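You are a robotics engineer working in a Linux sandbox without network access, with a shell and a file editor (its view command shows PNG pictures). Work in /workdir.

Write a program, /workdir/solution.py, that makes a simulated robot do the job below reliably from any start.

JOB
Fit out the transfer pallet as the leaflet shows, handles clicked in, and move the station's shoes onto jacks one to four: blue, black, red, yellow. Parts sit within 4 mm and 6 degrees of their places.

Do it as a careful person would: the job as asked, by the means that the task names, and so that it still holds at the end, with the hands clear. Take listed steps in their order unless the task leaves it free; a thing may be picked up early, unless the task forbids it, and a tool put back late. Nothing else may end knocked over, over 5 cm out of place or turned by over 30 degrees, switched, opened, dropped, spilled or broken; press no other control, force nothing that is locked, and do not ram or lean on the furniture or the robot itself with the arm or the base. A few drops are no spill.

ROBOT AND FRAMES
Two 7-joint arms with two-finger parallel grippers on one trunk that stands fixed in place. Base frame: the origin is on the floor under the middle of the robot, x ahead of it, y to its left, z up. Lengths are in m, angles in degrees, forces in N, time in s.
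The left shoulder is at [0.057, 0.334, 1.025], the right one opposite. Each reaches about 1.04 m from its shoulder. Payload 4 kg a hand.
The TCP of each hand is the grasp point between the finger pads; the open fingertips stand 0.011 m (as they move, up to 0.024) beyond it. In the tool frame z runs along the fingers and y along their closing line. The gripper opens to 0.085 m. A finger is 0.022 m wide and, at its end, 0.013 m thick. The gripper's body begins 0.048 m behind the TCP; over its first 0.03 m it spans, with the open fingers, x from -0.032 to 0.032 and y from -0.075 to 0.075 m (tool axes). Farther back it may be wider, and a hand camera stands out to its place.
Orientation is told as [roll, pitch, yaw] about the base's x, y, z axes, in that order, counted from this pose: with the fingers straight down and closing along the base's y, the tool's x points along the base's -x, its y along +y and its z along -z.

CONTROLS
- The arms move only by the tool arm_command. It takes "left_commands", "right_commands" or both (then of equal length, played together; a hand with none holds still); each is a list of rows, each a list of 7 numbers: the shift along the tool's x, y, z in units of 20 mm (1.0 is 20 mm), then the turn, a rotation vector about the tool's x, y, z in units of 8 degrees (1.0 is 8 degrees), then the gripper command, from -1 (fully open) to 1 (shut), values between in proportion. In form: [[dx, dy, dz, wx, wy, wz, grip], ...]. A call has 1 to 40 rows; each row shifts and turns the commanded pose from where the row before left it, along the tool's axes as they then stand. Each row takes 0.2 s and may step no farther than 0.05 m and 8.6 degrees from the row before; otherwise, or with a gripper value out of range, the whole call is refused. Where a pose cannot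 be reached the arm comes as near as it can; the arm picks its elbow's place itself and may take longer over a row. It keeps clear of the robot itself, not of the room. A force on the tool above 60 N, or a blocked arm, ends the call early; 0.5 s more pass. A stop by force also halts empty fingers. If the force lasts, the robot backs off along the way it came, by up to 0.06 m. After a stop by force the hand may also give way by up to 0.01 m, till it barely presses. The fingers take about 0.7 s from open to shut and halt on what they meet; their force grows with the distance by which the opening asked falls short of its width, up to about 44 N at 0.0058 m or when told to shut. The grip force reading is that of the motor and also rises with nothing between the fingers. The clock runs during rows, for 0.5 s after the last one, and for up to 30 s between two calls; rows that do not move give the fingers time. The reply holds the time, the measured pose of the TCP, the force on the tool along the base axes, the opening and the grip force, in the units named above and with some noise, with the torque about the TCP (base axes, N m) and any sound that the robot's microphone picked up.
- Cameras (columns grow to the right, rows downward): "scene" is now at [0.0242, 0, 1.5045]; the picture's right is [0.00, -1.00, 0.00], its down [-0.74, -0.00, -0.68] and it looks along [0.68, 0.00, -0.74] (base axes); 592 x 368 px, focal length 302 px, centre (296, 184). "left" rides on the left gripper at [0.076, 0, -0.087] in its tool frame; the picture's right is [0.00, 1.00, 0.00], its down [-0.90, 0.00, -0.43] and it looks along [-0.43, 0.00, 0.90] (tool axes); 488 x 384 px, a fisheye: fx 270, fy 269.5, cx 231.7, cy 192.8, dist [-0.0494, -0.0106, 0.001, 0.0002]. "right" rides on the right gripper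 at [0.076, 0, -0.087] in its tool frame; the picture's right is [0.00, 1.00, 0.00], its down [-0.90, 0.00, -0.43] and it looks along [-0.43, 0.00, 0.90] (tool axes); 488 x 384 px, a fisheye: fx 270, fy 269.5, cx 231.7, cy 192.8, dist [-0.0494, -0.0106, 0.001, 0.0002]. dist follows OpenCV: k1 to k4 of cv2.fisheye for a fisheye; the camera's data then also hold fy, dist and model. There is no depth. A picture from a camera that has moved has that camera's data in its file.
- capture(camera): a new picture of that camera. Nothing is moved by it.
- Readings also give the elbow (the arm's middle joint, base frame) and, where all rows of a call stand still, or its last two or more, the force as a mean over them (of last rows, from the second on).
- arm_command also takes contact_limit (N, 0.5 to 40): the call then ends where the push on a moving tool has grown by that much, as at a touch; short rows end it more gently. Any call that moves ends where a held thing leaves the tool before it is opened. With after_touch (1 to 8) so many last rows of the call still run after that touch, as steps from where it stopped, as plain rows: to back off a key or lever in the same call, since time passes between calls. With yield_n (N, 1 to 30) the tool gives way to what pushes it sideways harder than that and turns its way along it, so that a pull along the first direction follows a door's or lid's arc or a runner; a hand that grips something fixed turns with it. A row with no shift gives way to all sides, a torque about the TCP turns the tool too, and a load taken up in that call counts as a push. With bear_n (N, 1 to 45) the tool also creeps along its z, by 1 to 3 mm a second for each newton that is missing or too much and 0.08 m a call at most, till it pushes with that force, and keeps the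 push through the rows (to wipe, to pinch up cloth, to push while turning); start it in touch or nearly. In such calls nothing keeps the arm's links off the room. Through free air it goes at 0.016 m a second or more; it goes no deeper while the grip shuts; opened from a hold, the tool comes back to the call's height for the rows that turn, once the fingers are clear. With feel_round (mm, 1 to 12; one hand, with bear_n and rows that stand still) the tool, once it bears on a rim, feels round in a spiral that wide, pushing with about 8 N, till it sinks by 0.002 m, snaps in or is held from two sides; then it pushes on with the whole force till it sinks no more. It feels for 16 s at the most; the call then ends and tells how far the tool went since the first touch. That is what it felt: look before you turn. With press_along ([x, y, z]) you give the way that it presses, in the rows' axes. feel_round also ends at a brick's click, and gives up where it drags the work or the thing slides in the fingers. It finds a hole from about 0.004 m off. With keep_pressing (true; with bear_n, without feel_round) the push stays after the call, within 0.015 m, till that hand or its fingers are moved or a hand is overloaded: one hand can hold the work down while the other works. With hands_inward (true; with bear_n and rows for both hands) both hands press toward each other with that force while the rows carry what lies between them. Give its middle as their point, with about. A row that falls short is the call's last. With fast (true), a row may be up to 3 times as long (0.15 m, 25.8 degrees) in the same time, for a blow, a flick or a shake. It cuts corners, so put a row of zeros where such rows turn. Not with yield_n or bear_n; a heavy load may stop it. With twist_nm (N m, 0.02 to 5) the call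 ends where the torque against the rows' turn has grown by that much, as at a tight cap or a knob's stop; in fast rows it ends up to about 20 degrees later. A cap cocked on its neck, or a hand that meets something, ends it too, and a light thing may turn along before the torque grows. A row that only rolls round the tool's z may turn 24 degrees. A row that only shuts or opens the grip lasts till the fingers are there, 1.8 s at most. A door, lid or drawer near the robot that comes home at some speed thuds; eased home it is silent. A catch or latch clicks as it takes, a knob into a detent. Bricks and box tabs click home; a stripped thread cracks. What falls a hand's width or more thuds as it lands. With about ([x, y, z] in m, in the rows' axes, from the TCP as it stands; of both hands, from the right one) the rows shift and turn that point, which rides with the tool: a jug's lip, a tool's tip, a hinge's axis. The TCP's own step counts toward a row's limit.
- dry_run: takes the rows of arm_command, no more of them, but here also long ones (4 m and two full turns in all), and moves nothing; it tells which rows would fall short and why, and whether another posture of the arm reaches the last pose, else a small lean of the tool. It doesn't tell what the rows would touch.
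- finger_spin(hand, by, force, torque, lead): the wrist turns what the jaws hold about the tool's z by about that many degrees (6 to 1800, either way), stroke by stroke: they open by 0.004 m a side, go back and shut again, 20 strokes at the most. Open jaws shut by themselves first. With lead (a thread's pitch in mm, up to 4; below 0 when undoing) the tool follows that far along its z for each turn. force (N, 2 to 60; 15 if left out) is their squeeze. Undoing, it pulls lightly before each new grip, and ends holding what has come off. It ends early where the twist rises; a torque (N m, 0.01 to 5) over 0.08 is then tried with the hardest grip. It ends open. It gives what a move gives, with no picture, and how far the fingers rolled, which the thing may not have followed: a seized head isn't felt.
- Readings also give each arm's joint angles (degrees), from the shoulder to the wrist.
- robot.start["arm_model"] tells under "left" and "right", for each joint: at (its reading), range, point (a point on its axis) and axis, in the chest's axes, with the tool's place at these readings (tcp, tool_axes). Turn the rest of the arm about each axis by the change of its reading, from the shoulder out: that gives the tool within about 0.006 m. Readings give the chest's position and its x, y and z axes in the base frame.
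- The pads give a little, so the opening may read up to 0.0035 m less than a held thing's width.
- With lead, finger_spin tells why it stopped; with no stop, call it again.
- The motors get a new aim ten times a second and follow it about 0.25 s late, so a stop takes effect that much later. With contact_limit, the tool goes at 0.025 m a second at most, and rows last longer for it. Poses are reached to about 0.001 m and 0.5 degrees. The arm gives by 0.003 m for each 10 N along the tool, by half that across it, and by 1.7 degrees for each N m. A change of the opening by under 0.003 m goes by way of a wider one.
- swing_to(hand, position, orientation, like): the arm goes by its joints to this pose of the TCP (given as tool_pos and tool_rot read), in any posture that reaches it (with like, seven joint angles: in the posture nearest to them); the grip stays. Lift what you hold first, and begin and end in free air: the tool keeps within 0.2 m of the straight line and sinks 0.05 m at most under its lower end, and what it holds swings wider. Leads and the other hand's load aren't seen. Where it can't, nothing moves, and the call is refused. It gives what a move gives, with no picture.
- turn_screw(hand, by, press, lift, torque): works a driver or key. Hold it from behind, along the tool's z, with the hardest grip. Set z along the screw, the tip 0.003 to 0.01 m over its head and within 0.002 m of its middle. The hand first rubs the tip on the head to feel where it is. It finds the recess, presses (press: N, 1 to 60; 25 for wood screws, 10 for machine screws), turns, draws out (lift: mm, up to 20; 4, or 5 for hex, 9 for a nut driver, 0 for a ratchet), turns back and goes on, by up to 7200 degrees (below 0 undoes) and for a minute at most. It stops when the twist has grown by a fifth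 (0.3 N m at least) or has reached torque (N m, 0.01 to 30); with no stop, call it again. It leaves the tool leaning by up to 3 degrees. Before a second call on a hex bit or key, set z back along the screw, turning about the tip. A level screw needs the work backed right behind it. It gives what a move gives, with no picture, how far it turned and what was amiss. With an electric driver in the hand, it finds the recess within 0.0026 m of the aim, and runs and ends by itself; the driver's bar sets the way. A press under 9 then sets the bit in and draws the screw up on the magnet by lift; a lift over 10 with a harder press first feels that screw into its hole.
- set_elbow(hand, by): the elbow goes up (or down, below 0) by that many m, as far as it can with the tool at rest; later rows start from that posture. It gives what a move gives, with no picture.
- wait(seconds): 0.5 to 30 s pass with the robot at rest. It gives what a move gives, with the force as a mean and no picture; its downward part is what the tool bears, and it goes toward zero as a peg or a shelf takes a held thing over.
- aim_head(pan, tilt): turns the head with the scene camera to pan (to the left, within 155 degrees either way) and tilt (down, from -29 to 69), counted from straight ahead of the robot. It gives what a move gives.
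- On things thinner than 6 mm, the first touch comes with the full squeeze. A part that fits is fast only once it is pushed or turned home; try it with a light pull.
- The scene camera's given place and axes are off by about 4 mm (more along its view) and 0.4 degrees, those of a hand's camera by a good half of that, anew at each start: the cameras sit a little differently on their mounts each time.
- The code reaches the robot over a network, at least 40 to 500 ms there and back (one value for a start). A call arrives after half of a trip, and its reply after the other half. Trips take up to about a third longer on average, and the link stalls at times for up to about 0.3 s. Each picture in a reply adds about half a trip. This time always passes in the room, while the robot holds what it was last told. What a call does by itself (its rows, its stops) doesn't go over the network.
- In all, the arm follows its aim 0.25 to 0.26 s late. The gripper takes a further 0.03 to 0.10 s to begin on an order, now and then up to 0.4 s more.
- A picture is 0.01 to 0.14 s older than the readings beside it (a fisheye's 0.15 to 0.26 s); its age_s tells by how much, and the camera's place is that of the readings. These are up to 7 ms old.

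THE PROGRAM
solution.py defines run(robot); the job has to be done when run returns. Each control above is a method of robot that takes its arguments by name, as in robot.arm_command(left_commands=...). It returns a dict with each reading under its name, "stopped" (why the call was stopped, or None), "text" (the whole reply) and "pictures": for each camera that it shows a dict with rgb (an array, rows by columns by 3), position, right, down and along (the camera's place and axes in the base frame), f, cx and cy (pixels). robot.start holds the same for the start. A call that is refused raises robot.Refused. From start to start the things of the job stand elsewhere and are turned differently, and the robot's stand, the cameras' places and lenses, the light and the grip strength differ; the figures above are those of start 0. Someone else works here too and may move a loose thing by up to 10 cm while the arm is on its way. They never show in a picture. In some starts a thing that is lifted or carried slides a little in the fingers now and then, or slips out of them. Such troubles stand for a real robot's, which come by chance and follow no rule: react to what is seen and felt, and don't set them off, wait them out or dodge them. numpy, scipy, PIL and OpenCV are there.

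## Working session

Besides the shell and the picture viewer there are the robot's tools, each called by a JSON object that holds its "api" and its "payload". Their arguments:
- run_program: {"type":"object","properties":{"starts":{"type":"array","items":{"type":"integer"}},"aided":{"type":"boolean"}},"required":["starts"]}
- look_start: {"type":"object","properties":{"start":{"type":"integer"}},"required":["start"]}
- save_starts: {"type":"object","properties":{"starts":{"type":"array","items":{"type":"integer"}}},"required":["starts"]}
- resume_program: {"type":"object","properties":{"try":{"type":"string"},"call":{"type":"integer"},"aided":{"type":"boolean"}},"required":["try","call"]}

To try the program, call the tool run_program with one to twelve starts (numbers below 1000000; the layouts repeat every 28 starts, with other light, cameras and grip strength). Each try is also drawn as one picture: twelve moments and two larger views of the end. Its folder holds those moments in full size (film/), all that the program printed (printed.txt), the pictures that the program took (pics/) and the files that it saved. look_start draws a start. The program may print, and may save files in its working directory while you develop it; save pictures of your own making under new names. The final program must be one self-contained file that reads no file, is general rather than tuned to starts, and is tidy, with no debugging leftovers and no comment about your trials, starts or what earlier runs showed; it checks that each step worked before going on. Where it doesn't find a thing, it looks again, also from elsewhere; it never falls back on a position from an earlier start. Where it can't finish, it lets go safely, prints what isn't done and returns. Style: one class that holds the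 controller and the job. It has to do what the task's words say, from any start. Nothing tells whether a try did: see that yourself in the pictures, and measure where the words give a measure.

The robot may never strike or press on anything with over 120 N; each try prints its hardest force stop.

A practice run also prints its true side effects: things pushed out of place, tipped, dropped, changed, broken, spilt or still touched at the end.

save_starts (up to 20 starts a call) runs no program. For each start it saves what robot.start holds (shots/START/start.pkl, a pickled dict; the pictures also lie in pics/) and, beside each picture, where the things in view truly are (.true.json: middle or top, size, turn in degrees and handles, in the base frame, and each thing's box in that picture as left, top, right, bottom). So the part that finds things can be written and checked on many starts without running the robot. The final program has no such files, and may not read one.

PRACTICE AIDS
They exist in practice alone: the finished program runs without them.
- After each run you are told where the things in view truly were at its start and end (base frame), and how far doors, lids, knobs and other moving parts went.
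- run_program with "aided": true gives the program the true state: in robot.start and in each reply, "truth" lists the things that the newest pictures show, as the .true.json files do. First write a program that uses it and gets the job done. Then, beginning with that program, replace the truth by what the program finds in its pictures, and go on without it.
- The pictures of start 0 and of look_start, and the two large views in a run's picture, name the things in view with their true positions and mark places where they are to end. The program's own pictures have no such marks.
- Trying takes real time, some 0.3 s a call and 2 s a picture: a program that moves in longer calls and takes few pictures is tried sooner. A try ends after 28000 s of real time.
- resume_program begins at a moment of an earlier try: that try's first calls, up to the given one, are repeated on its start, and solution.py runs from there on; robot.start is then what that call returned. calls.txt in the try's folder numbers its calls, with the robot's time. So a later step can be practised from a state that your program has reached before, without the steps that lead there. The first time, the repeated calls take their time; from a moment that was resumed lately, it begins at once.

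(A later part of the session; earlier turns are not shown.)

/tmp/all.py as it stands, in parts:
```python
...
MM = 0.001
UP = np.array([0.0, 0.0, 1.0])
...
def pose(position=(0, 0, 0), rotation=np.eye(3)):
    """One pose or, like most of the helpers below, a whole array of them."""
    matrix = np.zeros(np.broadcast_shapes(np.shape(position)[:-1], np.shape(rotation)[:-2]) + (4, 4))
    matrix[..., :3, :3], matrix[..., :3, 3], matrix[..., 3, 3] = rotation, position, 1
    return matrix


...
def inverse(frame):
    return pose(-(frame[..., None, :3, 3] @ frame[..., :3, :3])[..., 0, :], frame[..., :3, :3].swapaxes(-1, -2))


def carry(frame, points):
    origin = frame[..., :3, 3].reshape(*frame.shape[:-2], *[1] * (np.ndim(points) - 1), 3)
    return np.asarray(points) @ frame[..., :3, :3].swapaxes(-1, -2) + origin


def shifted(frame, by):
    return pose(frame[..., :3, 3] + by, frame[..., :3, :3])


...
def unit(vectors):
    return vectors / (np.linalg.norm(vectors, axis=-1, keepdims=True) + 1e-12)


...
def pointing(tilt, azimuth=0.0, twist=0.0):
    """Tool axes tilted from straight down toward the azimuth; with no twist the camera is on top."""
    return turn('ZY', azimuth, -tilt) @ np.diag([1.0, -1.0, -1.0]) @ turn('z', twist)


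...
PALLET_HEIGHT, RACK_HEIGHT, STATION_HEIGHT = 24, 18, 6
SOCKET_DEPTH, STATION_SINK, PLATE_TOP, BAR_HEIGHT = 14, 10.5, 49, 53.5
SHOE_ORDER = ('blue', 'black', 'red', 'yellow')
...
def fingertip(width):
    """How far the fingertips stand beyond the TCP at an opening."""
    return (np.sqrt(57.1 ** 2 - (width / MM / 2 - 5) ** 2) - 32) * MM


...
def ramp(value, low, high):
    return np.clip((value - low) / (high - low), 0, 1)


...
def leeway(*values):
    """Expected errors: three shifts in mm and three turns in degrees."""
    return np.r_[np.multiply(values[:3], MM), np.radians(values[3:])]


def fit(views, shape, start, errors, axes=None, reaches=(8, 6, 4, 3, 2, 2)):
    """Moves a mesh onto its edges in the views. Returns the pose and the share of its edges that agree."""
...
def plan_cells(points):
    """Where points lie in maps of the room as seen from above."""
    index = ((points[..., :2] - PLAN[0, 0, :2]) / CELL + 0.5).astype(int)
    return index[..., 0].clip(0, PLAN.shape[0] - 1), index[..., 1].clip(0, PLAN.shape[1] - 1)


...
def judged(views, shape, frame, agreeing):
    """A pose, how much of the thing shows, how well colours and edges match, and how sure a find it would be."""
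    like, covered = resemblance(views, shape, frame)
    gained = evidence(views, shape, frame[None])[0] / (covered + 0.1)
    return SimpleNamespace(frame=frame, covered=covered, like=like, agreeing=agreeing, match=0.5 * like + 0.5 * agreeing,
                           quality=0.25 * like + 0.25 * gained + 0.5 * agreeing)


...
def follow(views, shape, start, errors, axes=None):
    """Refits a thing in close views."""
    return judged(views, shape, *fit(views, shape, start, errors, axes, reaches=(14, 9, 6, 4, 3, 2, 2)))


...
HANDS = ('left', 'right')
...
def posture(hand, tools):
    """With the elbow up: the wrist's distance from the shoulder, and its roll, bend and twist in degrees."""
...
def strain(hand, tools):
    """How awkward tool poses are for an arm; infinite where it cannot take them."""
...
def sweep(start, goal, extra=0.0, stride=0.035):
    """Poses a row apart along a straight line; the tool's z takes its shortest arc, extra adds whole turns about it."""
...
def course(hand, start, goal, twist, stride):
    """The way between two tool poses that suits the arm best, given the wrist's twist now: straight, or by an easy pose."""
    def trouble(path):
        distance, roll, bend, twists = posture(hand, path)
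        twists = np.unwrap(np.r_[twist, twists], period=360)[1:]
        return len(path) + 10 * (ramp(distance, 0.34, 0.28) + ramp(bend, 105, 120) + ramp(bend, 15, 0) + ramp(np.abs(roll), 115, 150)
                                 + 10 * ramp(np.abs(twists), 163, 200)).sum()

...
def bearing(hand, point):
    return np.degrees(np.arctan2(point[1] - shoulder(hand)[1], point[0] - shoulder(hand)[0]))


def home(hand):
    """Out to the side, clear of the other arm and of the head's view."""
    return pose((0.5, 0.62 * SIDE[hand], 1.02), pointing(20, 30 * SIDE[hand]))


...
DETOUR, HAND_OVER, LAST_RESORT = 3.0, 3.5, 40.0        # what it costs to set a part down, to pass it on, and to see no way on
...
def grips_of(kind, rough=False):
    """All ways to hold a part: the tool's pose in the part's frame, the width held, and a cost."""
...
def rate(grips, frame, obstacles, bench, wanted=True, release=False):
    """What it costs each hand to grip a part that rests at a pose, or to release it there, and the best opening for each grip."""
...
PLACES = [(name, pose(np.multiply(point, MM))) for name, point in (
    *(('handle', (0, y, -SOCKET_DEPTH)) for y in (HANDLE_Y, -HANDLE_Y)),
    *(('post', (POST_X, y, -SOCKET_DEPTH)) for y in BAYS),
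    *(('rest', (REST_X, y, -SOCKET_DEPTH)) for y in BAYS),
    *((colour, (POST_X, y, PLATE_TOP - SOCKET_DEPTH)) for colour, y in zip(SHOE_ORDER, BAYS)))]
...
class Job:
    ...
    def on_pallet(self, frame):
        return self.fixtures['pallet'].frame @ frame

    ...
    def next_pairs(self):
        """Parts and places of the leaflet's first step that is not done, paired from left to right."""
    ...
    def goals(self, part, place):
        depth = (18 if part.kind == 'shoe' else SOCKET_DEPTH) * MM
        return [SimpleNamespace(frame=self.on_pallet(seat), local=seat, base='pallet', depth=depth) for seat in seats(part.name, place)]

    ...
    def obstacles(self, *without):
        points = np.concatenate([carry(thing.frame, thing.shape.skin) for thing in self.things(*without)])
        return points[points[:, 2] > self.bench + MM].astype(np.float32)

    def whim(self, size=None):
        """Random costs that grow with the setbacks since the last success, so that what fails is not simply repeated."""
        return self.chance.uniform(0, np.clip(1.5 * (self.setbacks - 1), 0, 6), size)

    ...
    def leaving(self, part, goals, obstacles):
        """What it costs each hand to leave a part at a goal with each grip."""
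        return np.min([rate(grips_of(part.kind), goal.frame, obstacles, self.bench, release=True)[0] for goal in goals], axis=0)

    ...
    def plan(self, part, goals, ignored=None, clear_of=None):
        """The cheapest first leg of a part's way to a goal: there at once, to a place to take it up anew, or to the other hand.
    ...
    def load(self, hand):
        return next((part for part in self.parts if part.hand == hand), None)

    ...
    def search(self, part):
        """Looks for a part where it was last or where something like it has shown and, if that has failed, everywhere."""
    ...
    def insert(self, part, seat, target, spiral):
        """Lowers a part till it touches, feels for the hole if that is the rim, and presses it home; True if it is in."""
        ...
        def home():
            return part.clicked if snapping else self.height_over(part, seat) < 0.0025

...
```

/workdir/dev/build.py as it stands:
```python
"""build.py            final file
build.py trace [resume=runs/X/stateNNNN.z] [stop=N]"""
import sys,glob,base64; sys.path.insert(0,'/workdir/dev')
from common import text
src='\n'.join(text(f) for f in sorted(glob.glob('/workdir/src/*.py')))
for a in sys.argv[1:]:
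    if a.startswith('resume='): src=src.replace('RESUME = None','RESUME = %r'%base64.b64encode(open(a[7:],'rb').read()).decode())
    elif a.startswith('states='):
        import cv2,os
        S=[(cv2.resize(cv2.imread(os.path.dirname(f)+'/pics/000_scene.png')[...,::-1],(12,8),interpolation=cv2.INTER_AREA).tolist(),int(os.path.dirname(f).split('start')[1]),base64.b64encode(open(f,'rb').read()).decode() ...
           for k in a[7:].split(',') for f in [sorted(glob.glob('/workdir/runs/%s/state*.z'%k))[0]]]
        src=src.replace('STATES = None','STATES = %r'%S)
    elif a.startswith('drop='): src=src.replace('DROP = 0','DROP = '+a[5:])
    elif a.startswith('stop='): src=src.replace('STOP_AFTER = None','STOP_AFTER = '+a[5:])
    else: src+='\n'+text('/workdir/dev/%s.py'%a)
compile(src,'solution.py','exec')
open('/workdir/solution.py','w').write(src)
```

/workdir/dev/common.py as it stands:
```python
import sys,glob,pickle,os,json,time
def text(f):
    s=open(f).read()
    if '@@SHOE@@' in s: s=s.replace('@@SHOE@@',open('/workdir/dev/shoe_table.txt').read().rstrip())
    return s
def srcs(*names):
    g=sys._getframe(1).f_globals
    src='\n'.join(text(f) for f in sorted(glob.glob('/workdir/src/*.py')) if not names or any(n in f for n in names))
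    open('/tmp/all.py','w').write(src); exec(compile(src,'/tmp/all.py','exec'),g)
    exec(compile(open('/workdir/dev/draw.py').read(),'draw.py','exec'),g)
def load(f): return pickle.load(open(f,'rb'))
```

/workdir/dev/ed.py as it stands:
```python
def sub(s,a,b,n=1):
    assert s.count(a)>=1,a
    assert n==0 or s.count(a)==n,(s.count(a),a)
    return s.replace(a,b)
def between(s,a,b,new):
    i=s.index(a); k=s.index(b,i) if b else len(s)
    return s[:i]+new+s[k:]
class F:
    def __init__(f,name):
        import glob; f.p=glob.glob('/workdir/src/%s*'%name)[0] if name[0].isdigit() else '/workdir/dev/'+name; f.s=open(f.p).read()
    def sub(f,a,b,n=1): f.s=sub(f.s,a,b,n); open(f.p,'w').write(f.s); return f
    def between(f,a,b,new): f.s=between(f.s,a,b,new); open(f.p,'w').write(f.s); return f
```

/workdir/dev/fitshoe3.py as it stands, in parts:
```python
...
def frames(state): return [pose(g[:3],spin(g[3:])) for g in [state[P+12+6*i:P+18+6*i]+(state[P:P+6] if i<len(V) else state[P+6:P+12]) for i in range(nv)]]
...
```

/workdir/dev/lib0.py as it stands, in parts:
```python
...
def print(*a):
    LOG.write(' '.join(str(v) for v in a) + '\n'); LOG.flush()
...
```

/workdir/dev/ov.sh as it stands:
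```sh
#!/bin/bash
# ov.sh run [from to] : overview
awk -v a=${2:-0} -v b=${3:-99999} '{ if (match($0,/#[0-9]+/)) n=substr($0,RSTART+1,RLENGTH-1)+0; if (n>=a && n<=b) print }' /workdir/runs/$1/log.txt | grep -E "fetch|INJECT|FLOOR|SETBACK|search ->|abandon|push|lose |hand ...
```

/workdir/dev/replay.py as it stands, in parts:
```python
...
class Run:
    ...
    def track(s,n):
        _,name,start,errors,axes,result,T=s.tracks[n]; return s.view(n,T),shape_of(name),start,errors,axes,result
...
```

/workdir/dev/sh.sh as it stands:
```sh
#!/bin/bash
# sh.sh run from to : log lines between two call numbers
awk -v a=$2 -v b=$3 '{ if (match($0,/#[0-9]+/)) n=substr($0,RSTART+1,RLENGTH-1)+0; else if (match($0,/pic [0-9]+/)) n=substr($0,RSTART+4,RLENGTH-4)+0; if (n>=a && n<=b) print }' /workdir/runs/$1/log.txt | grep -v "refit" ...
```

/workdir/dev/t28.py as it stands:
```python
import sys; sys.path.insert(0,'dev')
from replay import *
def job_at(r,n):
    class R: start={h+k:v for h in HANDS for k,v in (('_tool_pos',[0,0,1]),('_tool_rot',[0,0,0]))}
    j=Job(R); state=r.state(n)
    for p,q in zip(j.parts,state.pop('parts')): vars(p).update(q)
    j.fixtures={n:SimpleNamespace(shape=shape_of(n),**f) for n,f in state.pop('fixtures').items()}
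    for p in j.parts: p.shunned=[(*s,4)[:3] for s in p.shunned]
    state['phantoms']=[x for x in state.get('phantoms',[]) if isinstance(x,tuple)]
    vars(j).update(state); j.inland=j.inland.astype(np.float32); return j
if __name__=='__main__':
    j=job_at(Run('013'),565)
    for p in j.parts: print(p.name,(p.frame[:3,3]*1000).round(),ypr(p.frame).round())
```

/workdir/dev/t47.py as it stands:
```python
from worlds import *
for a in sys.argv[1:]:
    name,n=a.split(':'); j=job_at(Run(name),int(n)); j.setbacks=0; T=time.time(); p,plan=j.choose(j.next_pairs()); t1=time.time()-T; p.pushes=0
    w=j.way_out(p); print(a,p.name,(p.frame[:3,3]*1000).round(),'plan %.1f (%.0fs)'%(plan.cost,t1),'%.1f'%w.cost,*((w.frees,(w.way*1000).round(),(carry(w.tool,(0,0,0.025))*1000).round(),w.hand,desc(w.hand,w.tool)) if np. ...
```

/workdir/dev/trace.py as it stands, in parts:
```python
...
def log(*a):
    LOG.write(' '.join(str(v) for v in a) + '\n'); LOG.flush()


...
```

```bash
cd /workdir && dev/ov.sh 023_start205 0 99999 130 | grep -v "^VERD" | sed -n 5,70p
```

```text
#106 fetch handle [593 -205 745][-90 0 0] c1.6 left at [27 0 45] w 14 o 40 tilt 30 az -90 s0.2
#121 set_down c0.2 pallet [760 2 751] tilt 30 az -1 s0.1
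#132 fetch post [653 470 741][-28 0 0] c2.2 left at [1 0 44] w 35 o 60 tilt 30 az -28 s0.4
#147 lose post [653 471 772][-28 0 0]
SETBACK the post has left the left hand
#165 search -> | [648 471 741][-29 0 0] (54s)
#165 fetch post [648 471 741][-29 0 0] c2.2 left at [1 0 44] w 35 o 60 tilt 30 az -29 s0.4
#180 set_down c1.3 pallet [818 -63 751] tilt 30 az 0 s1.0
#188 fetch post [558 448 741][-68 0 0] c2.2 left at [7 0 40] w 35 o 60 tilt 45 az -68 s0.1
#203 set_down c1.8 pallet [817 -151 751] tilt 45 az -0 s1.5
#204 lose post [639 339 815][-110 29 36]
SETBACK the post has left the left hand
#219 search -> | [614 388 765][-106 0 -94] (53s)
#219 fetch post [531 338 741][-101 0 0] c0.7 right at [-9 0 31] w 35 o 60 tilt 30 az 79 s0.2
#235 set_down c0.4 pallet [818 -239 750][180 0 0] tilt 30 az 0 s0.3
#243 fetch post [549 125 741][-30 0 0] c0.6 right at [3 0 37] w 35 o 60 tilt 15 az -30 s0.3
#258 set_down c0.3 pallet [816 -327 751] tilt 15 az -1 s0.1
#267 fetch post [614 388 765][-106 0 -94] c7.1 left at [0 9 50] w 67 o 85 tilt 26 az -16 s1.2
#282 hand_over c5.1 at [-2 0 44] w 35 o 61
#310 set_down c0.1 pallet [817 -151 751][180 0 0] tilt 30 az 0 s0.1
#319 fetch rest [630 79 741][-56 0 0] c0.4 right at [0 5 67] w 12 o 40 tilt 15 az 34 s0.0
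#334 set_down c0.4 pallet [701 -63 751] tilt 15 az 90 s0.3
#342 fetch rest [711 45 741][-95 0 0] c1.2 right at [0 5 75] w 12 o 28 tilt 30 az -5 s0.2
#357 set_down c0.5 pallet [702 -152 751] tilt 30 az 90 s0.4
SETBACK the rest does not go into its place
#384 set_down c4.9 pallet [702 -152 751] tilt 9 az 99 s0.5
SETBACK the rest does not go into its place
#412 set_down c7.8 None [640 -120 741] tilt 10 az 115 s0.2
#414 lose rest [639 -119 766]
SETBACK the rest has left the right hand
#429 search -> | [638 -76 750][-7 1 86] (28s)
#429 fetch rest [522 29 741][-140 0 0] c1.2 right at [0 0 44] w 11 o 36 tilt 0 az 171 s0.3
#444 set_down c1.4 pallet [702 -152 751][180 0 0] tilt 0 az 178 s0.3
#453 fetch rest [545 -388 741][157 0 0] c0.4 right at [0 5 67] w 12 o 40 tilt 15 az -113 s0.1
#467 set_down c0.3 pallet [702 -327 751][180 0 0] tilt 15 az -90 s0.2
#475 fetch rest [638 -76 750][-7 1 86] c6.6 right at [0 3 86] w 12 o 40 tilt 26 az 85 s0.2
#489 set_down c3.2 pallet [702 -238 752][180 0 0] tilt 60 az 89 s0.6
#497 fetch blue [817 279 785] c1.9 left at [-28 -1 62] w 43 o 68 tilt 30 az 3 s0.2
#513 set_down c0.9 pallet [818 -65 800] tilt 30 az 4 s0.8
#523 fetch black [816 367 786] c5.5 left at [-26 -1 56] w 43 o 68 tilt 20 az 4 s0.0
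#537 set_down c5.0 station [817 103 786] tilt 16 az 2 s0.4
SETBACK the black has slid in the fingers
#560 set_down c11.8 station [817 368 787] tilt 10 az 20 s0.3
#572 fetch black [816 367 786] c6.6 left at [-12 -1 48] w 43 o 68 tilt 20 az 3 s0.0
#587 set_down c4.9 station [816 103 786] tilt 20 az 3 s0.2
#599 fetch black [817 104 787] c1.6 right at [-25 0 56] w 44 o 68 tilt 31 az 15 s0.5
#615 set_down c0.2 pallet [817 -151 800] tilt 31 az 14 s0.1
#625 fetch red [709 458 752][-179 5 78] c20.1 left at [-99 -7 66] w 40 o 64 tilt 28 az 26 s0.0
#641 hand_over c15.2 at [-32 0 11] w 27 o 53
#669 hand_over c8.9 at [-25 -1 56] w 43 o 69
#679 hand_over c8.9 at [-25 -1 56] w 43 o 69
#707 set_down c4.9 station [817 104 787] tilt 30 az 4 s0.1
SETBACK the red has slid in the fingers
#730 set_down c5.2 station [817 104 787] tilt 21 az 10 s0.1
#741 fetch red [817 104 787] c1.6 right at [-25 0 56] w 44 o 68 tilt 31 az 15 s0.5
#757 set_down c0.3 pallet [817 -240 800] tilt 30 az 14 s0.1
#767 fetch yellow [817 191 785] c4.0 right at [-20 -1 67] w 41 o 68 tilt 41 az 12 s1.1
#782 set_down c1.1 pallet [817 -327 800] tilt 41 az 12 s0.9
END calls 807 1618 real 2162 cpu 282
```

```bash
cd /workdir && cat > dev/t61.py <<'E'
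import glob,re,collections,sys
import numpy as np
S=collections.defaultdict(list)
for d in sorted(glob.glob('runs/0[12]*')):
    if d<'runs/'+sys.argv[1]: continue
    try: L=[l.strip() for l in open(d+'/log.txt')]
    except: continue
    for i,l in enumerate(L):
        m=re.search(r'#(\d+) t\d+ fetch (blue|black|red|yellow) \[\S+ \S+ (\S+)\]\[\S+ (\S+) (\S+)\] cost (\S+) (\w+) at (\[[^]]*\]) z (\[[^]]*\]) y (\[[^]]*\])',l)
        if not m or abs(float(m.group(4)))+abs(float(m.group(5)))>0: continue
        f=None;sags=[];out='?'
        for k in L[i+1:i+60]:
            if ' fetch ' in k or 'hand_over' in k: out='ho' if 'hand_over' in k else out; break
            mm=re.search(r'grip force (\S+)',k)
            if mm: f=float(mm.group(1))
            mm=re.search(r'sight_load -> hold vs grip \[[^]]*\]\[(\S+) (\S+) (\S+)\] (?:T\[[^]]*\] y\S+ t(\d+))?',k)
            if mm: sags.append(float(mm.group(2)))
            if 'INJECT' in k: out='inj'; break
            if 'has left' in k: out='drop'; break
            if 'has slid' in k: out='slid'; break
            if 'insert -> ' in k: out='in' if 'True' in k else 'miss'; break
        if f: S[m.group(8)+m.group(9)+str(abs(round(float(m.group(10)[1:-1].split()[2]),1)))].append((f,np.abs(sags).max() if sags else np.nan,out))
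for k,v in sorted(S.items(),key=lambda kv:-len(kv[1]))[:16]:
    print(k,len(v),dict(collections.Counter(o for _,_,o in v)),' '.join('%.0f:%.0f'%(f,s) for f,s,o in sorted(v) if np.isfinite(s))[:330])
E
python3 dev/t61.py 019
```

```text
[-25 0 56][0.5 0.1 -0.9]0.1 31 {'in': 27, 'inj': 1, 'slid': 1, 'miss': 2} 21:0 22:0 22:17 22:4 22:0 22:0 23:1 23:2 23:0 25:0 27:10 27:0 27:0 27:0 28:1 28:0 28:0 29:1 30:0 30:0 31:0 31:1 32:0 32:0 35:1 38:0 38:0 42:0 42:0 43:0 44:0
[-20 -1 67][0.6 0 -0.8]0.0 20 {'in': 15, 'miss': 3, 'inj': 1, 'drop': 1} 21:8 22:15 22:3 22:6 22:3 22:10 23:2 23:11 26:0 26:2 26:0 29:9 30:7 30:0 31:0 35:0 36:0 38:0 42:0 43:0
[-28 -1 62][0.5 0 -0.9]0.0 16 {'in': 14, 'miss': 2} 22:0 22:0 26:3 28:0 28:0 28:0 29:9 30:0 30:3 30:0 31:0 32:0 35:1 36:0 36:4 44:0
[-25 -1 56][0.5 0 -0.9]0.0 13 {'in': 12, 'inj': 1} 23:2 30:0 30:0 31:0 31:0 31:0 31:0 32:0 32:0 35:0 42:3 44:0 45:0
[-16 -1 63][0.6 0.1 -0.8]0.1 8 {'in': 8} 22:0 23:0 27:0 28:0 32:0 36:0 38:0 42:0
[-26 -1 56][0.3 0 -0.9]0.0 5 {'in': 4, 'miss': 1} 23:1 23:0 28:2 28:10 30:1
[-20 -1 67][0.6 0.1 -0.8]0.1 3 {'in': 3} 22:0 27:0 31:0
[-22 -2 62][0.6 0 -0.8]0.0 1 {'in': 1} 23:0
[-14 -1 58][0.6 0 -0.8]0.0 1 {'in': 1} 23:5
[-18 0 60][0.6 0.1 -0.8]0.1 1 {'in': 1} 23:0
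[-24 0 56][0.5 0.1 -0.9]0.1 1 {'in': 1} 23:0
[-28 -3 54][0.5 0 -0.9]0.0 1 {'in': 1} 23:0
[-20 -2 56][0.6 0 -0.8]0.0 1 {'in': 1} 22:0
[-62 1 58][0.5 0 -0.9]0.0 1 {'in': 1} 23:2
[-92 2 62][0.5 0 -0.9]0.0 1 {'in': 1} 22:2
[-28 -3 55][0.3 0 -0.9]0.0 1 {'?': 1} 19:8
```

```bash
cd /workdir && cat > dev/t62.py <<'E'
import sys; sys.path.insert(0,'/workdir/dev')
from t28 import *
r=Run(sys.argv[1]); j=job_at(r,int(sys.argv[2]))
part,place=j.next_pairs()[0]
G=grips_of('shoe'); obs=j.obstacles(part)
c,_=rate(G,part.frame,obs,j.bench); l=j.leaving(part,j.goals(part,place),obs); goal=j.goals(part,place)[0].frame
tot=c+l+G.costs
for side in (0,1):
  for k in np.argsort(tot[side])[:8]:
    if np.isfinite(tot[side,k]):
        f=G.frames[k]; print(side,(carry(f,(0,0,fingertip(G.widths[k])))*1000).round(),f[:3,2].round(2),f[:3,1].round(2),'grip %.1f pick %.1f leave %.1f (strain %.1f d %.3f) tot %.1f'%(G.costs[k],c[side,k],l[side,k],strain(HANDS[side],goal@f),posture(HANDS[side],goal@f)[0],tot[side,k]))
print('catalog')
for k in np.argsort(G.costs)[:120:2]:
    f=G.frames[k]
    if f[2,2]<-0.5 and f[0,2]>0.3: print((carry(f,(0,0,fingertip(G.widths[k])))*1000).round(),f[:3,2].round(2),f[:3,1].round(2),'%.2f'%G.costs[k])
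E
python3 dev/t62.py 023_start207 401
```

```text
0 [-20.  -1.  67.] [ 0.64  0.04 -0.77] [ 0.06 -1.    0.  ] grip 1.0 pick 1.2 leave 1.0 (strain 0.8 d 0.706) tot 3.1
0 [-16.  -1.  63.] [ 0.64  0.04 -0.77] [ 0.06 -1.    0.  ] grip 0.8 pick 1.7 leave 1.0 (strain 0.8 d 0.708) tot 3.5
0 [-20.  -1.  67.] [ 0.64  0.04 -0.77] [-0.06  1.    0.  ] grip 1.0 pick 1.6 leave 1.4 (strain 1.2 d 0.706) tot 4.0
0 [-16.  -1.  63.] [ 0.64  0.04 -0.77] [-0.06  1.    0.  ] grip 0.8 pick 2.1 leave 1.5 (strain 1.3 d 0.708) tot 4.3
0 [-8. -1. 67.] [ 0.64  0.04 -0.77] [ 0.06 -1.    0.  ] grip 2.4 pick 1.1 leave 1.2 (strain 1.0 d 0.714) tot 4.6
0 [-8. -1. 67.] [ 0.64  0.04 -0.77] [-0.06  1.    0.  ] grip 2.4 pick 1.6 leave 1.7 (strain 1.5 d 0.714) tot 5.6
0 [-94.   3.  76.] [ 0.5   0.   -0.87] [ 0. -1.  0.] grip 5.8 pick 2.5 leave 0.4 (strain 0.3 d 0.683) tot 8.7
0 [-94.   3.  76.] [ 0.5   0.   -0.87] [0. 1. 0.] grip 5.8 pick 3.4 leave 0.9 (strain 0.8 d 0.683) tot 10.1
catalog
[-25.  -1.  56.] [ 0.5   0.03 -0.87] [ 0.06 -1.    0.  ] 0.10
[-13.  -1.  56.] [ 0.5   0.03 -0.87] [-0.06  1.    0.  ] 0.60
[-28.  -1.  62.] [ 0.5   0.03 -0.87] [ 0.06 -1.    0.  ] 0.67
[-24.  -1.  48.] [ 0.34  0.02 -0.94] [ 0.06 -1.    0.  ] 0.68
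[-25.  -0.  56.] [ 0.49  0.14 -0.86] [-0.06  0.99  0.12] 0.73
[-26.  -1.  56.] [ 0.34  0.02 -0.94] [ 0.06 -1.    0.  ] 0.78
[-16.  -1.  63.] [ 0.64  0.04 -0.77] [-0.06  1.    0.  ] 0.79
[-16.  -1.  62.] [ 0.5   0.03 -0.87] [-0.06  1.    0.  ] 0.90
[-20.  -1.  67.] [ 0.64  0.04 -0.77] [-0.06  1.    0.  ] 1.01
[-9. -1. 49.] [ 0.5   0.03 -0.87] [-0.06  1.    0.  ] 1.05
[-13.   0.  56.] [ 0.49  0.14 -0.86] [-0.06  0.99  0.12] 1.16
[-29.  -2.  62.] [ 0.34  0.02 -0.94] [-0.06  1.    0.  ] 1.18
[-28.  -1.  62.] [ 0.49  0.14 -0.86] [ 0.06 -0.99 -0.12] 1.19
```

```bash
cd /workdir && dev/sh.sh 023_start205 342 414 150; echo; dev/sh.sh 023_start207 83 211 150
```

```text
#342 t681 fetch rest [711 45 741][-95 0 0] cost 1.2 right at [0 5 75] z [0 0.5 -0.9] y [1 0 0] w 12 o 28 tilt 30 az -5 str 0.2
track rest pic 346 m0.91 l0.97 c0.2 base [0 -0.3 0][0 0 1.8] T[-0.6 0.6 1.2] y177 t0
follow rest pic 350 m0.88 l0.97 c0.2 base [-0.6 -0.5 0][0 0 0] T[-1.3 0 1.2] y177 t0
follow rest pic 354 m0.80 l0.98 c0.2 base [-0.4 0.1 0][0 0 0.3] T[-1.7 0.2 1.2] y177 t0
#354 attach -> grip force 28.2 width 12.0 bar 0.55 
follow rest pic 357 m0.83 l0.98 c0.2 pads [0.1 0 -0.1][0 0.1 0] 
#357 sight_load -> [-0.1 0.7 0.4][-0.1 0.1 -0.5] T[-0.5 -1 0] y177 t0 
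#357 t701 deliver rest
#357 t701 set_down cost 0.5 pallet [702 -152 751][0 0 0] tilt 30 az 90 str 0.4
follow rest pic 360 m0.56 l0.73 c0.2 pads [0.2 -0.1 1.8][0 -0.8 0] 
#360 sight_load -> [-0.1 0.7 0.4][-0.1 0.1 -0.5] T[1.2 0.2 24] y-94 t21 
#361 right n31 STOP [702.9 -161.1 883.8] F[-0.5 -0.8 0.7] w12.0 3
#362 the right tool went since the first touch: [0.0002, -0.0051, -0.002]
follow rest pic 364 m0.61 l0.75 c0.2 pads [-0.5 0 0.6][0 0 0] 
#364 sight_load -> [-0.1 0.7 0.4][-0.1 0.1 -0.5] T[1.6 -0.4 25.4] y-91 t21 
#364 insert -> False [2.4 -6.4 36][-0.3 -0.2 0.3] (16s)
follow rest pic 367 m0.61 l0.75 c0.2 pads [-0.5 0 0.5][0 0.1 0] 
#367 sight_load -> [-0.1 0.7 0.4][-0.1 0.1 -0.5] T[1.9 -0.1 25.2] y-91 t21 
#368 right n31 STOP [702.3 -164.2 884.1] F[1.1 0.1 1.3] w12.0 3
#369 the right tool went since the first touch: [-0.0002, -0.0055, -0.0019]
follow rest pic 371 m0.56 l0.75 c0.2 pads [-0.2 0 1.4][0 -0.2 0] 
#371 sight_load -> [-0.1 0.7 0.4][-0.1 0.1 -0.5] T[1 -1.3 24.1] y-88 t23 
#371 insert -> False [0.9 -10.7 33.2][0 -0.1 2.3] (15s)
SETBACK the rest does not go into its place
#372 t750 deliver rest
#372 t750 inspect rest
track rest pic 376+379+382+384 m0.81 l0.94 c2.7 pads [6.3 -1.8 22.3][-1.7 21.2 -0.9] 
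#384 measure_load -> True [-8.1 -1.1 22.1][-1 21.3 -2.2] T[-1.6 2.2 2.7] y-111 t29 bar 0.49 (16s)
#384 t775 set_down cost 4.9 pallet [702 -152 751][0 0 0] tilt 9 az 99 str 0.5
follow rest pic 388 m0.70 l0.87 c0.7 pads [-0.3 0.1 -3.2][0.1 2.3 -0.1] 
#388 sight_load -> [-7.9 -1.1 18.9][-0.9 23.6 -2.3] T[-2.3 3.3 4.9] y-92 t1 
#389 right n31 STOP [706 -133.3 883.9] F[-0.1 0.2 0.2] w11.4 3
#390 the right tool went since the first touch: [-0.0056, 0.0, -0.0008]
follow rest pic 392 m0.63 l0.80 c0.7 pads [-0.5 0.9 0.3][-0.3 -0.4 -0.3] 
#392 sight_load -> [-7.9 -1.1 18.9][-0.9 23.6 -2.3] T[-2.2 3.2 3.9] y-91 t3 
#392 insert -> False [-3.1 -0.8 16.4][-0.4 -0.2 0.6] (26s)
follow rest pic 395 m0.63 l0.84 c0.7 pads [-0.5 1.2 0.3][-0.7 -0.4 -0.3] 
#395 sight_load -> [-7.9 -1.1 18.9][-0.9 23.6 -2.3] T[-3.8 2.7 4.9] y-92 t2 
#396 right n28 STOP [705.2 -133.2 884] F[0.6 -0.4 1] w12.0 3
#397 the right tool went since the first touch: [-0.0053, 0.0006, -0.0004]
follow rest pic 399 m0.55 l0.76 c0.7 pads [-1.1 0.8 0.3][-0.3 -1.2 -0.3] 
#399 sight_load -> [-7.9 -1.1 18.9][-0.9 23.6 -2.3] T[-4.6 2.5 4.3] y-92 t4 
#399 insert -> False [-6.5 0 16.4][0 0.1 0.5] (29s)
SETBACK the rest does not go into its place
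#400 t841 deliver rest
#400 t841 inspect rest
track rest pic 404+407+410+412 m0.87 l0.98 c3.0 pads [-1 4.4 4.8][-2.9 -2.7 1.3] 
#412 measure_load -> True [-11.1 3.4 22.6][-3.9 20.8 -3.1] T[0.6 0.6 -0.3] y-109 t20 bar 0.55 (33s)
#412 t868 set_down cost 7.8 None [640 -120 741][0 0 0] tilt 10 az 115 str 0.2
#414 stopped in row 9 (right hand): the held thing left the tool; the commanded pose is now the measured one
#414 t882 lose rest [639 -119 766][0 0 0]
SETBACK the rest has left the right hand
#414 t882 search rest

#83 t195 fetch handle [593 -255 743][-90 0 0] cost 5.0 left at [-9 0 41] z [0.7 0 -0.7] y [0 1 0] w 14 o 40 tilt 45 az -90 str 0.3
track handle pic 88 m0.80 l0.86 c0.6 base [0.5 -2 0][0 0 0.2] T[0 -2.1 -0.5] y0 t0
follow handle pic 92 m0.75 l0.90 c0.7 base [0.6 -2.7 0][0 0 1.3] T[0.6 -4.8 -0.5] y0 t0
follow handle pic 96 m0.73 l0.91 c0.6 base [1 -1.8 0][0 0 1.3] T[1.6 -6.6 -1.5] y1 t0
#96 attach -> grip force 21.6 width 13.9 bar 0.55 
follow handle pic 99 m0.76 l0.89 c0.6 pads [0 0 0][0 0 0] 
#99 sight_load -> [-1.2 1.4 2.3][-1.1 0 -0.9] T[1.6 -6.5 -1.5] y1 t0 
#99 t224 deliver handle
#99 t224 set_down cost 3.5 pallet [759 -49 749][0 0 0] tilt 45 az -2 str 0.6
follow handle pic 103 m0.74 l0.88 c0.6 pads [0.8 0 0][0 0.2 -0.1] 
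#103 sight_load -> [-1.2 1.4 2.3][-1.1 0 -0.9] T[6.2 0.5 -1.8] y89 t0 
#104 left n28 STOP [730 -47.1 820.9] F[-0.4 -0.4 0.9] w13.9 3
#105 the left tool went since the first touch: [0.0046, -0.0029, -0.0009]
follow handle pic 107 m0.76 l0.90 c0.6 pads [-0.5 -0.1 -0.8][-0.4 -2 0.4] 
#107 sight_load -> [-2.2 1.3 2.1][-1.1 -2 -0.3] T[5.5 0.2 -0.6] y85 t2 
#107 insert -> False [6 -3.8 12.4][1.3 -2.2 -4.3] (16s)
follow handle pic 110 m0.76 l0.89 c0.6 pads [0.7 -0.1 0.1][-0.3 0.3 0.2] 
#110 sight_load -> [-2.2 1.3 2.1][-1.1 -2 -0.3] T[6.8 -0.4 -0.9] y85 t2 
follow handle pic 113 m0.74 l0.87 c0.6 pads [0.6 -0.1 0.2][-0.3 0.2 0.2] 
#113 sight_load -> [-2.2 1.3 2.1][-1.1 -2 -0.3] T[6.7 0.3 -1.1] y89 t1 
#114 left n28 STOP [730.4 -48.3 821.6] F[0 0.2 0.5] w13.9 3
#115 the left tool went since the first touch: [0.0033, 0.0002, -0.0033]
follow handle pic 117 m0.75 l0.87 c0.6 pads [-0.4 -0.6 -0.8][0 -3.4 0.3] 
#117 sight_load -> [-3.1 0.7 1.8][-0.9 -5.4 -0.2] T[5.9 -0.3 -0.3] y86 t4 (3s)
#117 insert -> False [6.9 -2.6 11.2][-0.4 -3.9 -3.3] (20s)
SETBACK the handle does not go into its place
#118 t292 deliver handle
#118 t292 inspect handle
track handle pic 124+127+130+132 m0.85 l0.92 c2.6 pads [6.1 -0.3 -1.6][1 0.5 0.4] 
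#132 measure_load -> True [0.7 0.3 -3.3][0.2 -4.8 -0.5] T[0.4 -0.2 0.4] y-1 t1 bar 0.55 (25s)
#132 t323 set_down cost 4.2 pallet [759 -49 749][0 0 0] tilt 40 az 0 str 0.4
follow handle pic 137 m0.71 l0.82 c0.7 pads [-0.1 0 0.1][-0.1 0 0] 
#137 sight_load -> [0.7 0.3 -3.3][0.2 -4.8 -0.5] T[-0.1 -0.1 0.2] y90 t0 (3s)
#138 left n28 STOP [738.9 -47.7 822.3] F[-0.6 -0.5 -0.7] w13.9 3
#139 the left tool went since the first touch: [-0.001, -0.0002, -0.0123] / stopped in row 1 (left hand): it sank and bears again, or is held from two
#139 left n1 STOP [736.8 -48.6 808.6] F[0.6 -1 1.2] w13.9 
#141 left n7 STOP [737 -48.8 808.7] F[0.9 0.4 0.1] w13.9 6
#143 left n10 STOP [737.1 -48.9 808.8] F[-0.7 -0.6 1.5] w13.9 10
#143 insert -> True [-0.9 -0.2 0.6][0 -0.4 0.4] (14s)
#147 t360 press handle
#152 heard: snap
#152 right n9 STOP [752.5 -48.5 837] F[-1 -0.5 0.5] w0.0 20
#154 press -> True (16s)
#154 t384 fetch post [738 436 739][-46 0 0] cost 2.5 left at [-2 0 49] z [0.7 0 -0.7] y [0 1 0] w 35 o 60 tilt 45 az -46 str 0.2
track post pic 159 m0.87 l0.95 c0.7 base [3.6 -3.5 0][0 0 0] T[3.5 -3 -1.4] y44 t0
follow post pic 163 m0.79 l0.93 c0.7 base [0.6 -0.5 0][0 0 0.9] T[4.1 -3.6 -1.4] y44 t0
follow post pic 167 m0.74 l0.94 c0.7 base [2.6 -1.4 0][0 0 0.8] T[5.7 -5.9 -1.4] y44 t1
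#167 attach -> grip force 21.9 width 35.4 bar 0.55 (3s)
follow post pic 170 m0.84 l0.94 c0.7 pads [-0.2 0 0][0 0 0.1] 
#170 sight_load -> [-1.6 0.4 3.2][-0.9 -0.1 -0.7] T[6.1 -6.2 -2.2] y44 t1 (3s)
#170 t413 deliver post
#170 t413 set_down cost 1.1 pallet [818 -113 750][0 0 0] tilt 45 az -1 str 0.6
follow post pic 174 m0.84 l0.95 c0.7 pads [0.5 0 -0.2][0 -0.3 0.1] 
#174 sight_load -> [-1.6 0.4 3.2][-0.9 -0.1 -0.7] T[7.6 1.5 -1.2] y89 t1 
#175 left n29 STOP [796.7 -114.8 829] F[0.4 -0.8 1.1] w35.4 3
#176 the left tool went since the first touch: [0.0035, 0.0095, 0.0]
follow post pic 178 m0.84 l0.97 c0.7 pads [0.6 0.2 -0.2][-0.6 -0.2 0.3] 
#178 sight_load -> [-1.6 0.4 3.2][-0.9 -0.1 -0.7] T[7.9 0.9 -1.5] y90 t1 
#178 insert -> False [4 8.4 12.4][0.1 -0.2 1.4] (15s)
follow post pic 181 m0.82 l0.96 c0.7 pads [1.2 0.2 -0.7][-0.6 -0.8 0.2] 
#181 sight_load -> [-1.6 0.4 3.2][-0.9 -0.1 -0.7] T[7.8 -0.3 -2] y90 t1 
#182 left n29 STOP [796.7 -113 828.3] F[-0.1 0.3 0.5] w35.4 3
#183 the left tool went since the first touch: [-0.0044, 0.0024, 0.0]
follow post pic 185 m0.85 l0.95 c0.7 pads [0.7 0.2 -0.6][-0.6 0.3 0.3] 
#185 sight_load -> [-1.6 0.4 3.2][-0.9 -0.1 -0.7] T[8 0.1 -2.4] y90 t1 
#185 insert -> False [-2.9 3.3 11.9][-0.3 0 0.6] (19s)
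SETBACK the post does not go into its place
#186 t475 deliver post
#186 t475 inspect post
track post pic 192+195+198+200 m0.77 l0.94 c2.9 pads [5.7 -0.3 -2.3][-0.5 0.8 1.1] 
#200 measure_load -> True [0.9 0.1 -2.5][-0.5 0.7 0.4] T[-0.6 -2.6 0.5] y-1 t1 bar 0.55 (19s)
#200 t506 set_down cost 1.3 pallet [818 -113 750][0 0 0] tilt 46 az -1 str 0.6
follow post pic 205 m0.84 l0.95 c0.7 pads [0.5 0 -0.1][-0.1 -0.6 -0.1] 
#205 sight_load -> [0.9 0.1 -2.5][-0.5 0.7 0.4] T[2.1 -0.4 0] y90 t0 
#206 left n28 STOP [801.6 -112.3 826.6] F[2.3 -0.4 -0.9] w35.4 3
#207 the left tool went since the first touch: [0.0011, -0.0004, -0.0078] / stopped in row 1 (left hand): it sank and bears again, or is held from two
#207 left n1 STOP [802.6 -112.4 814.3] F[-0.1 -0.2 1.8] w35.4 
#207 insert -> True [-0.4 1.2 -0.7][0.5 1.2 0.1] (6s)
#211 t536 fetch post [541 18 739][108 0 0] cost 1.5 right at [-5 0 38] z [-0.5 0 -0.9] y [0 1 0] w 35 o 60 tilt 30 az -72 str 0.7
```

```bash
cd /workdir && cat > dev/t63.py <<'E'
import glob,re,collections,sys
import numpy as np
S=collections.defaultdict(list)
for d in sorted(glob.glob('runs/0[12]*')):
    if d<'runs/'+sys.argv[1]: continue
    try: L=[l.strip() for l in open(d+'/log.txt')]
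    except: continue
    first=None
    for a,b in zip(L,L[1:]):
        if 'attach ->' in b or 'measure_load' in b: first=None
        m=re.search(r'follow (\w+) pic (\d+) m(\S+) l(\S+) c(\S+) pads',a); k=re.search(r'sight_load -> .* T\[(\S+) (\S+) (\S+)\] y\S+ t(\d+)( UNSURE)?',b)
        if m and k:
            e=np.linalg.norm([float(x) for x in k.groups()[:3]]); mt=float(m.group(3))
            if first is None: first=mt
            if e<60: S['shoe' if m.group(1) in 'blue black red yellow' else m.group(1)].append((mt,e,first-mt,bool(k.group(5))))
for kind,v in S.items():
    v=np.array(v); ok=v[:,1]<5; bad=v[:,1]>9
    print(kind,len(v),'ok pct',np.percentile(v[ok,0],[1,3,10,50]).round(2),'drop pct',np.percentile(v[ok,2],[99,97,90]).round(2),'false unsure',int(v[ok,3].sum()),'| bad',' '.join('%.2f/%.2f(%.0f)%s'%(m,dr,e,'U'*int(u)) for m,e,dr,u in v[bad]))
E
python3 dev/t63.py 019
cat > dev/t64.py <<'E'
import sys; sys.path.insert(0,'/workdir/dev')
from replay import *
rows=[]
for d in sorted(glob.glob('/workdir/runs/02[23]*')):
    r=Run(d); L=open(d+'/log.txt').read()
    import re
    for n in map(int,re.findall(r'#(\d+) attach ->',L)):
        if n not in r.tracks: continue
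        _,name,start,errors,axes,result,T=r.tracks[n]
        if start[2,2]<0.9999 or name in SHOE_ORDER or errors[2]>1e-4: continue
        v,shape,start,errors,axes,result=r.track(n)
        mid=carry(result,shape.middle); ts=[t for t in v.truth or [] if name in t['name']]
        if not ts: continue
        t=min(ts,key=lambda t:np.linalg.norm(mid-t['centre']))
        ray=unit(mid-v.frame[:3,3]); el=np.degrees(np.arccos(-ray[2])); h=unit(ray*(1,1,0))
        out=[name,el]
        for z in (0.01,0.15,0.4,1.5):
            e=errors.copy(); e[2]=z*MM
            f=follow([v],shape,start,e,axes).frame; err=(carry(f,shape.middle)-t['centre'])*1000
            out+=[err@h,err[2]]
        rows.append(out)
pickle.dump(rows,open('/tmp/t64.pkl','wb'))
for name in ('handle','post','rest'):
  for lo,hi in ((0,25),(25,45),(45,60),(60,90)):
    a=np.array([x[1:] for x in rows if x[0]==name and lo<=x[1]<hi])
    if len(a): print(name,lo,hi,len(a),' | '.join('h %.1f±%.1f max %.1f z %.1f±%.1f'%(a[:,k].mean(),a[:,k].std(),np.abs(a[:,k]).max(),a[:,k+1].mean(),a[:,k+1].std()) for k in (1,3,5,7)))
E
time python3 dev/t64.py
```

```text
shoe 435 ok pct [0.39 0.48 0.52 0.6 ] drop pct [0.09 0.07 0.03] false unsure 25 | bad 0.46/0.00(18)U 0.33/0.00(59)U 0.22/0.00(15) 0.71/0.00(13)U 0.39/0.00(15)U 0.28/0.00(10) 0.43/0.00(13) 0.44/0.00(12)U 0.27/0.22(59)U 0.63/0.00(14)U 0.31/0.54(44)U 0.40/0.00(36)U 0.31/0.31(53)U 0.36/0.00(30)U 0.35/0.00(16)U 0.60/0.00(10)U 0.29/0.00(11)U 0.43/0.00(19)U 0.55/0.00(11) 0.51/0.20(11)U 0.49/0.22(9)U 0.39/0.00(42)U 0.24/0.00(26)U 0.31/0.00(44)U
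handle 229 ok pct [0.46 0.55 0.66 0.78] drop pct [0.08 0.07 0.04] false unsure 2 | bad 0.40/0.00(10)U 0.26/0.00(22)U 0.72/0.16(9)U 0.22/0.00(14)U 0.38/0.00(10) 0.32/0.06(11) 0.49/-0.11(10)
post 291 ok pct [0.57 0.63 0.66 0.77] drop pct [0.21 0.19 0.11] false unsure 0 | bad 
rest 232 ok pct [0.68 0.7  0.8  0.88] drop pct [0.09 0.08 0.03] false unsure 0 | bad 0.77/0.00(9) 0.77/0.00(10) 0.64/0.13(12) 0.65/0.00(11) 0.74/-0.09(10) 0.66/-0.01(12) 0.74/-0.09(12) 0.66/-0.01(14) 0.80/-0.01(10) 0.58/0.35(22) 0.64/0.29(26) 0.56/0.27(24) 0.61/0.22(25) 0.61/0.22(25) 0.56/0.27(24) 0.46/0.00(12) 0.51/-0.05(12) 0.45/0.01(11) 0.46/0.00(12) 0.46/0.00(11)
handle 0 25 24 h 0.6±0.7 max 1.7 z -0.7±0.8 | h 0.6±0.7 max 1.7 z -0.7±0.8 | h 0.6±0.7 max 1.7 z -0.6±0.7 | h 0.6±0.7 max 1.9 z -0.0±0.6
handle 60 90 9 h 2.4±2.7 max 6.6 z -0.5±0.5 | h 2.3±2.7 max 6.5 z -0.5±0.5 | h 1.9±2.5 max 5.8 z -0.3±0.4 | h 1.0±1.6 max 3.8 z -0.0±0.4
post 0 25 62 h 0.7±0.7 max 2.3 z -0.5±0.5 | h 0.7±0.7 max 2.3 z -0.5±0.5 | h 0.7±0.7 max 2.3 z -0.5±0.5 | h 0.7±0.7 max 2.2 z -0.5±0.8
post 25 45 4 h 0.8±0.5 max 1.6 z -0.3±0.2 | h 0.8±0.5 max 1.5 z -0.3±0.2 | h 0.6±0.5 max 1.2 z -0.1±0.2 | h 0.3±0.3 max 0.8 z 0.3±0.2
post 45 60 1 h 0.6±0.0 max 0.6 z -0.7±0.0 | h 0.6±0.0 max 0.6 z -0.7±0.0 | h 0.6±0.0 max 0.6 z -0.7±0.0 | h 0.6±0.0 max 0.6 z -0.7±0.0
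post 60 90 11 h 3.0±2.3 max 8.2 z -0.6±0.5 | h 2.7±2.1 max 7.7 z -0.5±0.5 | h 1.5±1.4 max 4.5 z -0.1±0.4 | h 0.4±1.2 max 2.9 z 0.3±0.5
rest 0 25 12 h 1.0±0.6 max 1.8 z 0.5±0.6 | h 1.0±0.6 max 1.8 z 0.5±0.6 | h 0.9±0.6 max 1.7 z 0.6±0.6 | h 0.8±0.5 max 1.6 z 0.9±0.7
rest 25 45 50 h 0.7±1.5 max 7.5 z 0.7±1.8 | h 0.7±1.5 max 7.5 z 0.7±1.8 | h 0.7±1.5 max 7.5 z 0.8±1.8 | h 0.3±1.4 max 7.4 z 1.2±1.7
real	0m43.120s
user	0m43.949s
sys	0m0.788s
```

```bash
cd /workdir && rm -rf dev/src_023 && cp -r src dev/src_023 && cd dev && python3 - <<'E'
from ed import F
F('40').between('''    def trouble(path):''','''def bearing''','''    def trouble(path):
        distance, roll, bend, twists = posture(hand, path[1:])
        twists = np.abs(np.unwrap(np.r_[twist, twists], period=360)[1:])
        return len(path) + 1e5 * (twists[-1] > 180) + 10 * (ramp(distance, 0.34, 0.28) + ramp(bend, 105, 120) + ramp(bend, 15, 0)
                                                            + ramp(np.abs(roll), 115, 150) + 10 * ramp(twists, 163, 200)).sum()

    def onward(path, stop):
        return min((np.r_[path, sweep(path[-1], stop, extra, stride)] for extra in (0, -360, 360)), key=trouble)

    middle = (start[:3, 3] + goal[:3, 3]) / 2
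    easy = [pose(middle, pointing(tilt, bearing(hand, middle), share * twist + (1 - share) * posture(hand, goal)[3]))
            for tilt, share in product((15, 40), (0.2, 0.5, 0.8))]
    return min((onward(path, goal) for path in (start[None], *(onward(start[None], stop) for stop in easy))), key=trouble)


''')
F('55').sub("path = np.r_[self.aim[hand][None], course(hand, self.aim[hand], goal, twist, stride)]","path = course(hand, self.aim[hand], goal, twist, stride)")
F('45').sub("1.5 * ramp(abs(tips[0, 2]), 0.5, 0.15)","1.5 * ramp(abs(tips[0, 2]), 0.5, 0.15) + (depth < 0)")
F('55').between('''        """How far a part may be from where it is thought''','''    def attach''','''        """How far a part may be from where it is thought to be: not tilted if it stands upright, and a shoe that has just
        been seen on a pin can only turn about that. Returns errors and their axes."""
        sideways = 7 if fresh else 2.5
        if part.hand or part.frame[2, 2] < 0.9999:
            return leeway(sideways, sideways, 2, 2, 2, sideways), None
        if part.kind == 'shoe' and not fresh:
            return leeway(0.1, 0.1, 0.01, 0.01, 0.01, sideways), part.frame
        return leeway(sideways, sideways, 0.01 if part.kind == 'shoe' else 1.5, 0.01, 0.01, sideways), None

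''')
F('55').sub('''        part.bar = min(judged([view], part.seeming, *fit([view], part.seeming, frame, leeway(*[0.1] * 6), reaches=(2,))).match - 0.15, 0.55)''',
'''        seen = judged([view], part.seeming, *fit([view], part.seeming, frame, leeway(*[0.1] * 6), reaches=(2,)))
        part.bar = min(seen.match - 0.15, 0.66 if part.kind == 'rest' else 0.55)''')
F('55').between('''        """The pose, at the exact height of the bench''','''    def search''','''        """The pose, at the exact height of the ground, a socket or a jack if it stands upright about that high."""
        ground = self.ground()[plan_cells(frame[:3, 3])]
        jacks = self.bench + np.array([STATION_HEIGHT + PLATE_TOP - STATION_SINK, PALLET_HEIGHT + PLATE_TOP - SOCKET_DEPTH]) * MM
        drop = min(frame[2, 3] - np.r_[ground, max(ground - SOCKET_DEPTH * MM, self.bench), jacks], key=abs)
        return shifted(frame, -UP * drop) if frame[2, 2] > 0.9999 and abs(drop) < (0.004 if ground > self.bench else 0.007) else frame

''')
F('55').sub('''        if plan.cost > 2 * LAST_RESORT or part.slips > 2 and part.frame[2, 2] < 0.93:
''','''        pinned = part.kind == 'shoe' and part.frame[2, 2] > 0.99
        if plan.cost > 2 * LAST_RESORT and not pinned or part.slips > 2 and part.frame[2, 2] < 0.93:
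''')
F('50').sub('''        free = np.minimum.accumulate((rubbing < rubbing[0, 0] + 8) & (inland >= min(inland[0, 0], 0.07)), axis=1)
''','''        reachable = ways[..., 0] <= max(FARTHEST - points[:, 0].mean(), 0)
        free = np.minimum.accumulate((rubbing < rubbing[0, 0] + 8) & (inland >= min(inland[0, 0], 0.07)) & reachable, axis=1)
''')
F('50').sub('''HALF_TURN = pose''','''FARTHEST = 0.84         # m ahead; parts that lie farther out are hard to reach
HALF_TURN = pose''')
E
cd /workdir; grep -n "through(" src/*.py; cat > dev/t65.py <<'E'
import sys; sys.path.insert(0,'/workdir/dev')
from t28 import *
r=Run('023_start200'); j=job_at(r,251)
part=j.load('left'); hand='left'
goal = shifted(j.on_pallet(PLACES[3][1] @ HALF_TURN), UP * 0.032) @ inverse(part.hold)
for start,tw in ((j.aim[hand],-48),(job_at(r,260).aim[hand],-175),(home(hand),0),(goal,119)):
    T=time.time(); p=course(hand,start,goal,tw,0.025); P=posture(hand,p)
    print(len(p),P[2].min().round(),np.unwrap(np.r_[tw,P[3]],period=360)[[1,-1]].round(),round(time.time()-T,3))
E
python3 dev/t65.py; cd dev; python3 t47.py 023_start210:786 023_start210:806 022_start166:602 022_start164:972
```

```text
src/40_arm.py:60:def through(*stops, stride=0.035):
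src/55_job.py:99:            self.send(hand, through(self.aim[hand], *(within_reach(hand, tool) for tool in path), goal, stride=stride))
src/55_job.py:365:        self.send(hand, through(self.aim[hand], *(within_reach(hand, tool) for tool in self.way_up(part)), stride=0.005))
src/55_job.py:582:        self.send(hand, through(self.aim[hand], shifted(tool, UP * (target.depth + 0.01)), shifted(tool, -UP * 0.008), stride=0.0015), contact_limit=3)
45 28.0 [-49. 119.] 0.035
51 36.0 [-233.  119.] 0.036
36 25.0 [  5. 119.] 0.036
2 48.0 [119. 119.] 0.036
023_start210:786 blue [854. -13. 766.] plan 89.0 (13s) 2.3 True [40.  0.  0.] [676.  -4. 767.] right tilt 15 az 60 str 0.3 15s
023_start210:806 blue [903. -14. 765.] plan 94.2 (3s) 7.6 True [-70.   0.   0.] [905. -66. 825.] right tilt 35 az 30 str 0.6 4s
022_start166:602 red [834.  51. 826.] plan 90.9 (2s) 15.1 False [-20.  35.   0.] [888. -58. 806.] right tilt 35 az 30 str 0.3 2s
022_start164:972 red [872.  19. 827.] plan 91.3 (1s) 3.5 True [-10.  39.   0.] [854.  -6. 818.] left tilt 35 az -30 str 0.3 9s
```

```bash
cd /workdir/dev && python3 - <<'E'
from ed import F
F('50').sub('''        reachable = ways[..., 0] <= max(FARTHEST - points[:, 0].mean(), 0)
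''','').sub(" & reachable, axis=1)",", axis=1)")
F('50').sub('''        costs, pushes = 25 * lengths - 200 * gaps + self.whim(len(ways)) + self.chance.uniform(0, part.pushes, len(ways)), []
''','''        outward = (ways[:, 0] - max(FARTHEST - points[:, 0].mean(), 0)).clip(0)
        costs, pushes = 25 * lengths + 100 * outward - 200 * gaps + self.whim(len(ways)) + self.chance.uniform(0, part.pushes, len(ways)), []
''')
E
python3 t47.py 023_start210:786 023_start210:806 022_start166:602; cd ..; python3 dev/build.py trace stop=1500
```

```text
023_start210:786 blue [854. -13. 766.] plan 89.0 (15s) 2.3 True [40.  0.  0.] [676.  -4. 767.] right tilt 15 az 60 str 0.3 17s
023_start210:806 blue [903. -14. 765.] plan 94.2 (3s) 7.6 True [-70.   0.   0.] [905. -66. 825.] right tilt 35 az 30 str 0.6 17s
022_start166:602 red [834.  51. 826.] plan 90.9 (2s) 14.5 True [50. 87.  0.] [851. -54. 804.] left tilt 35 az -30 str 0.4 6s
```

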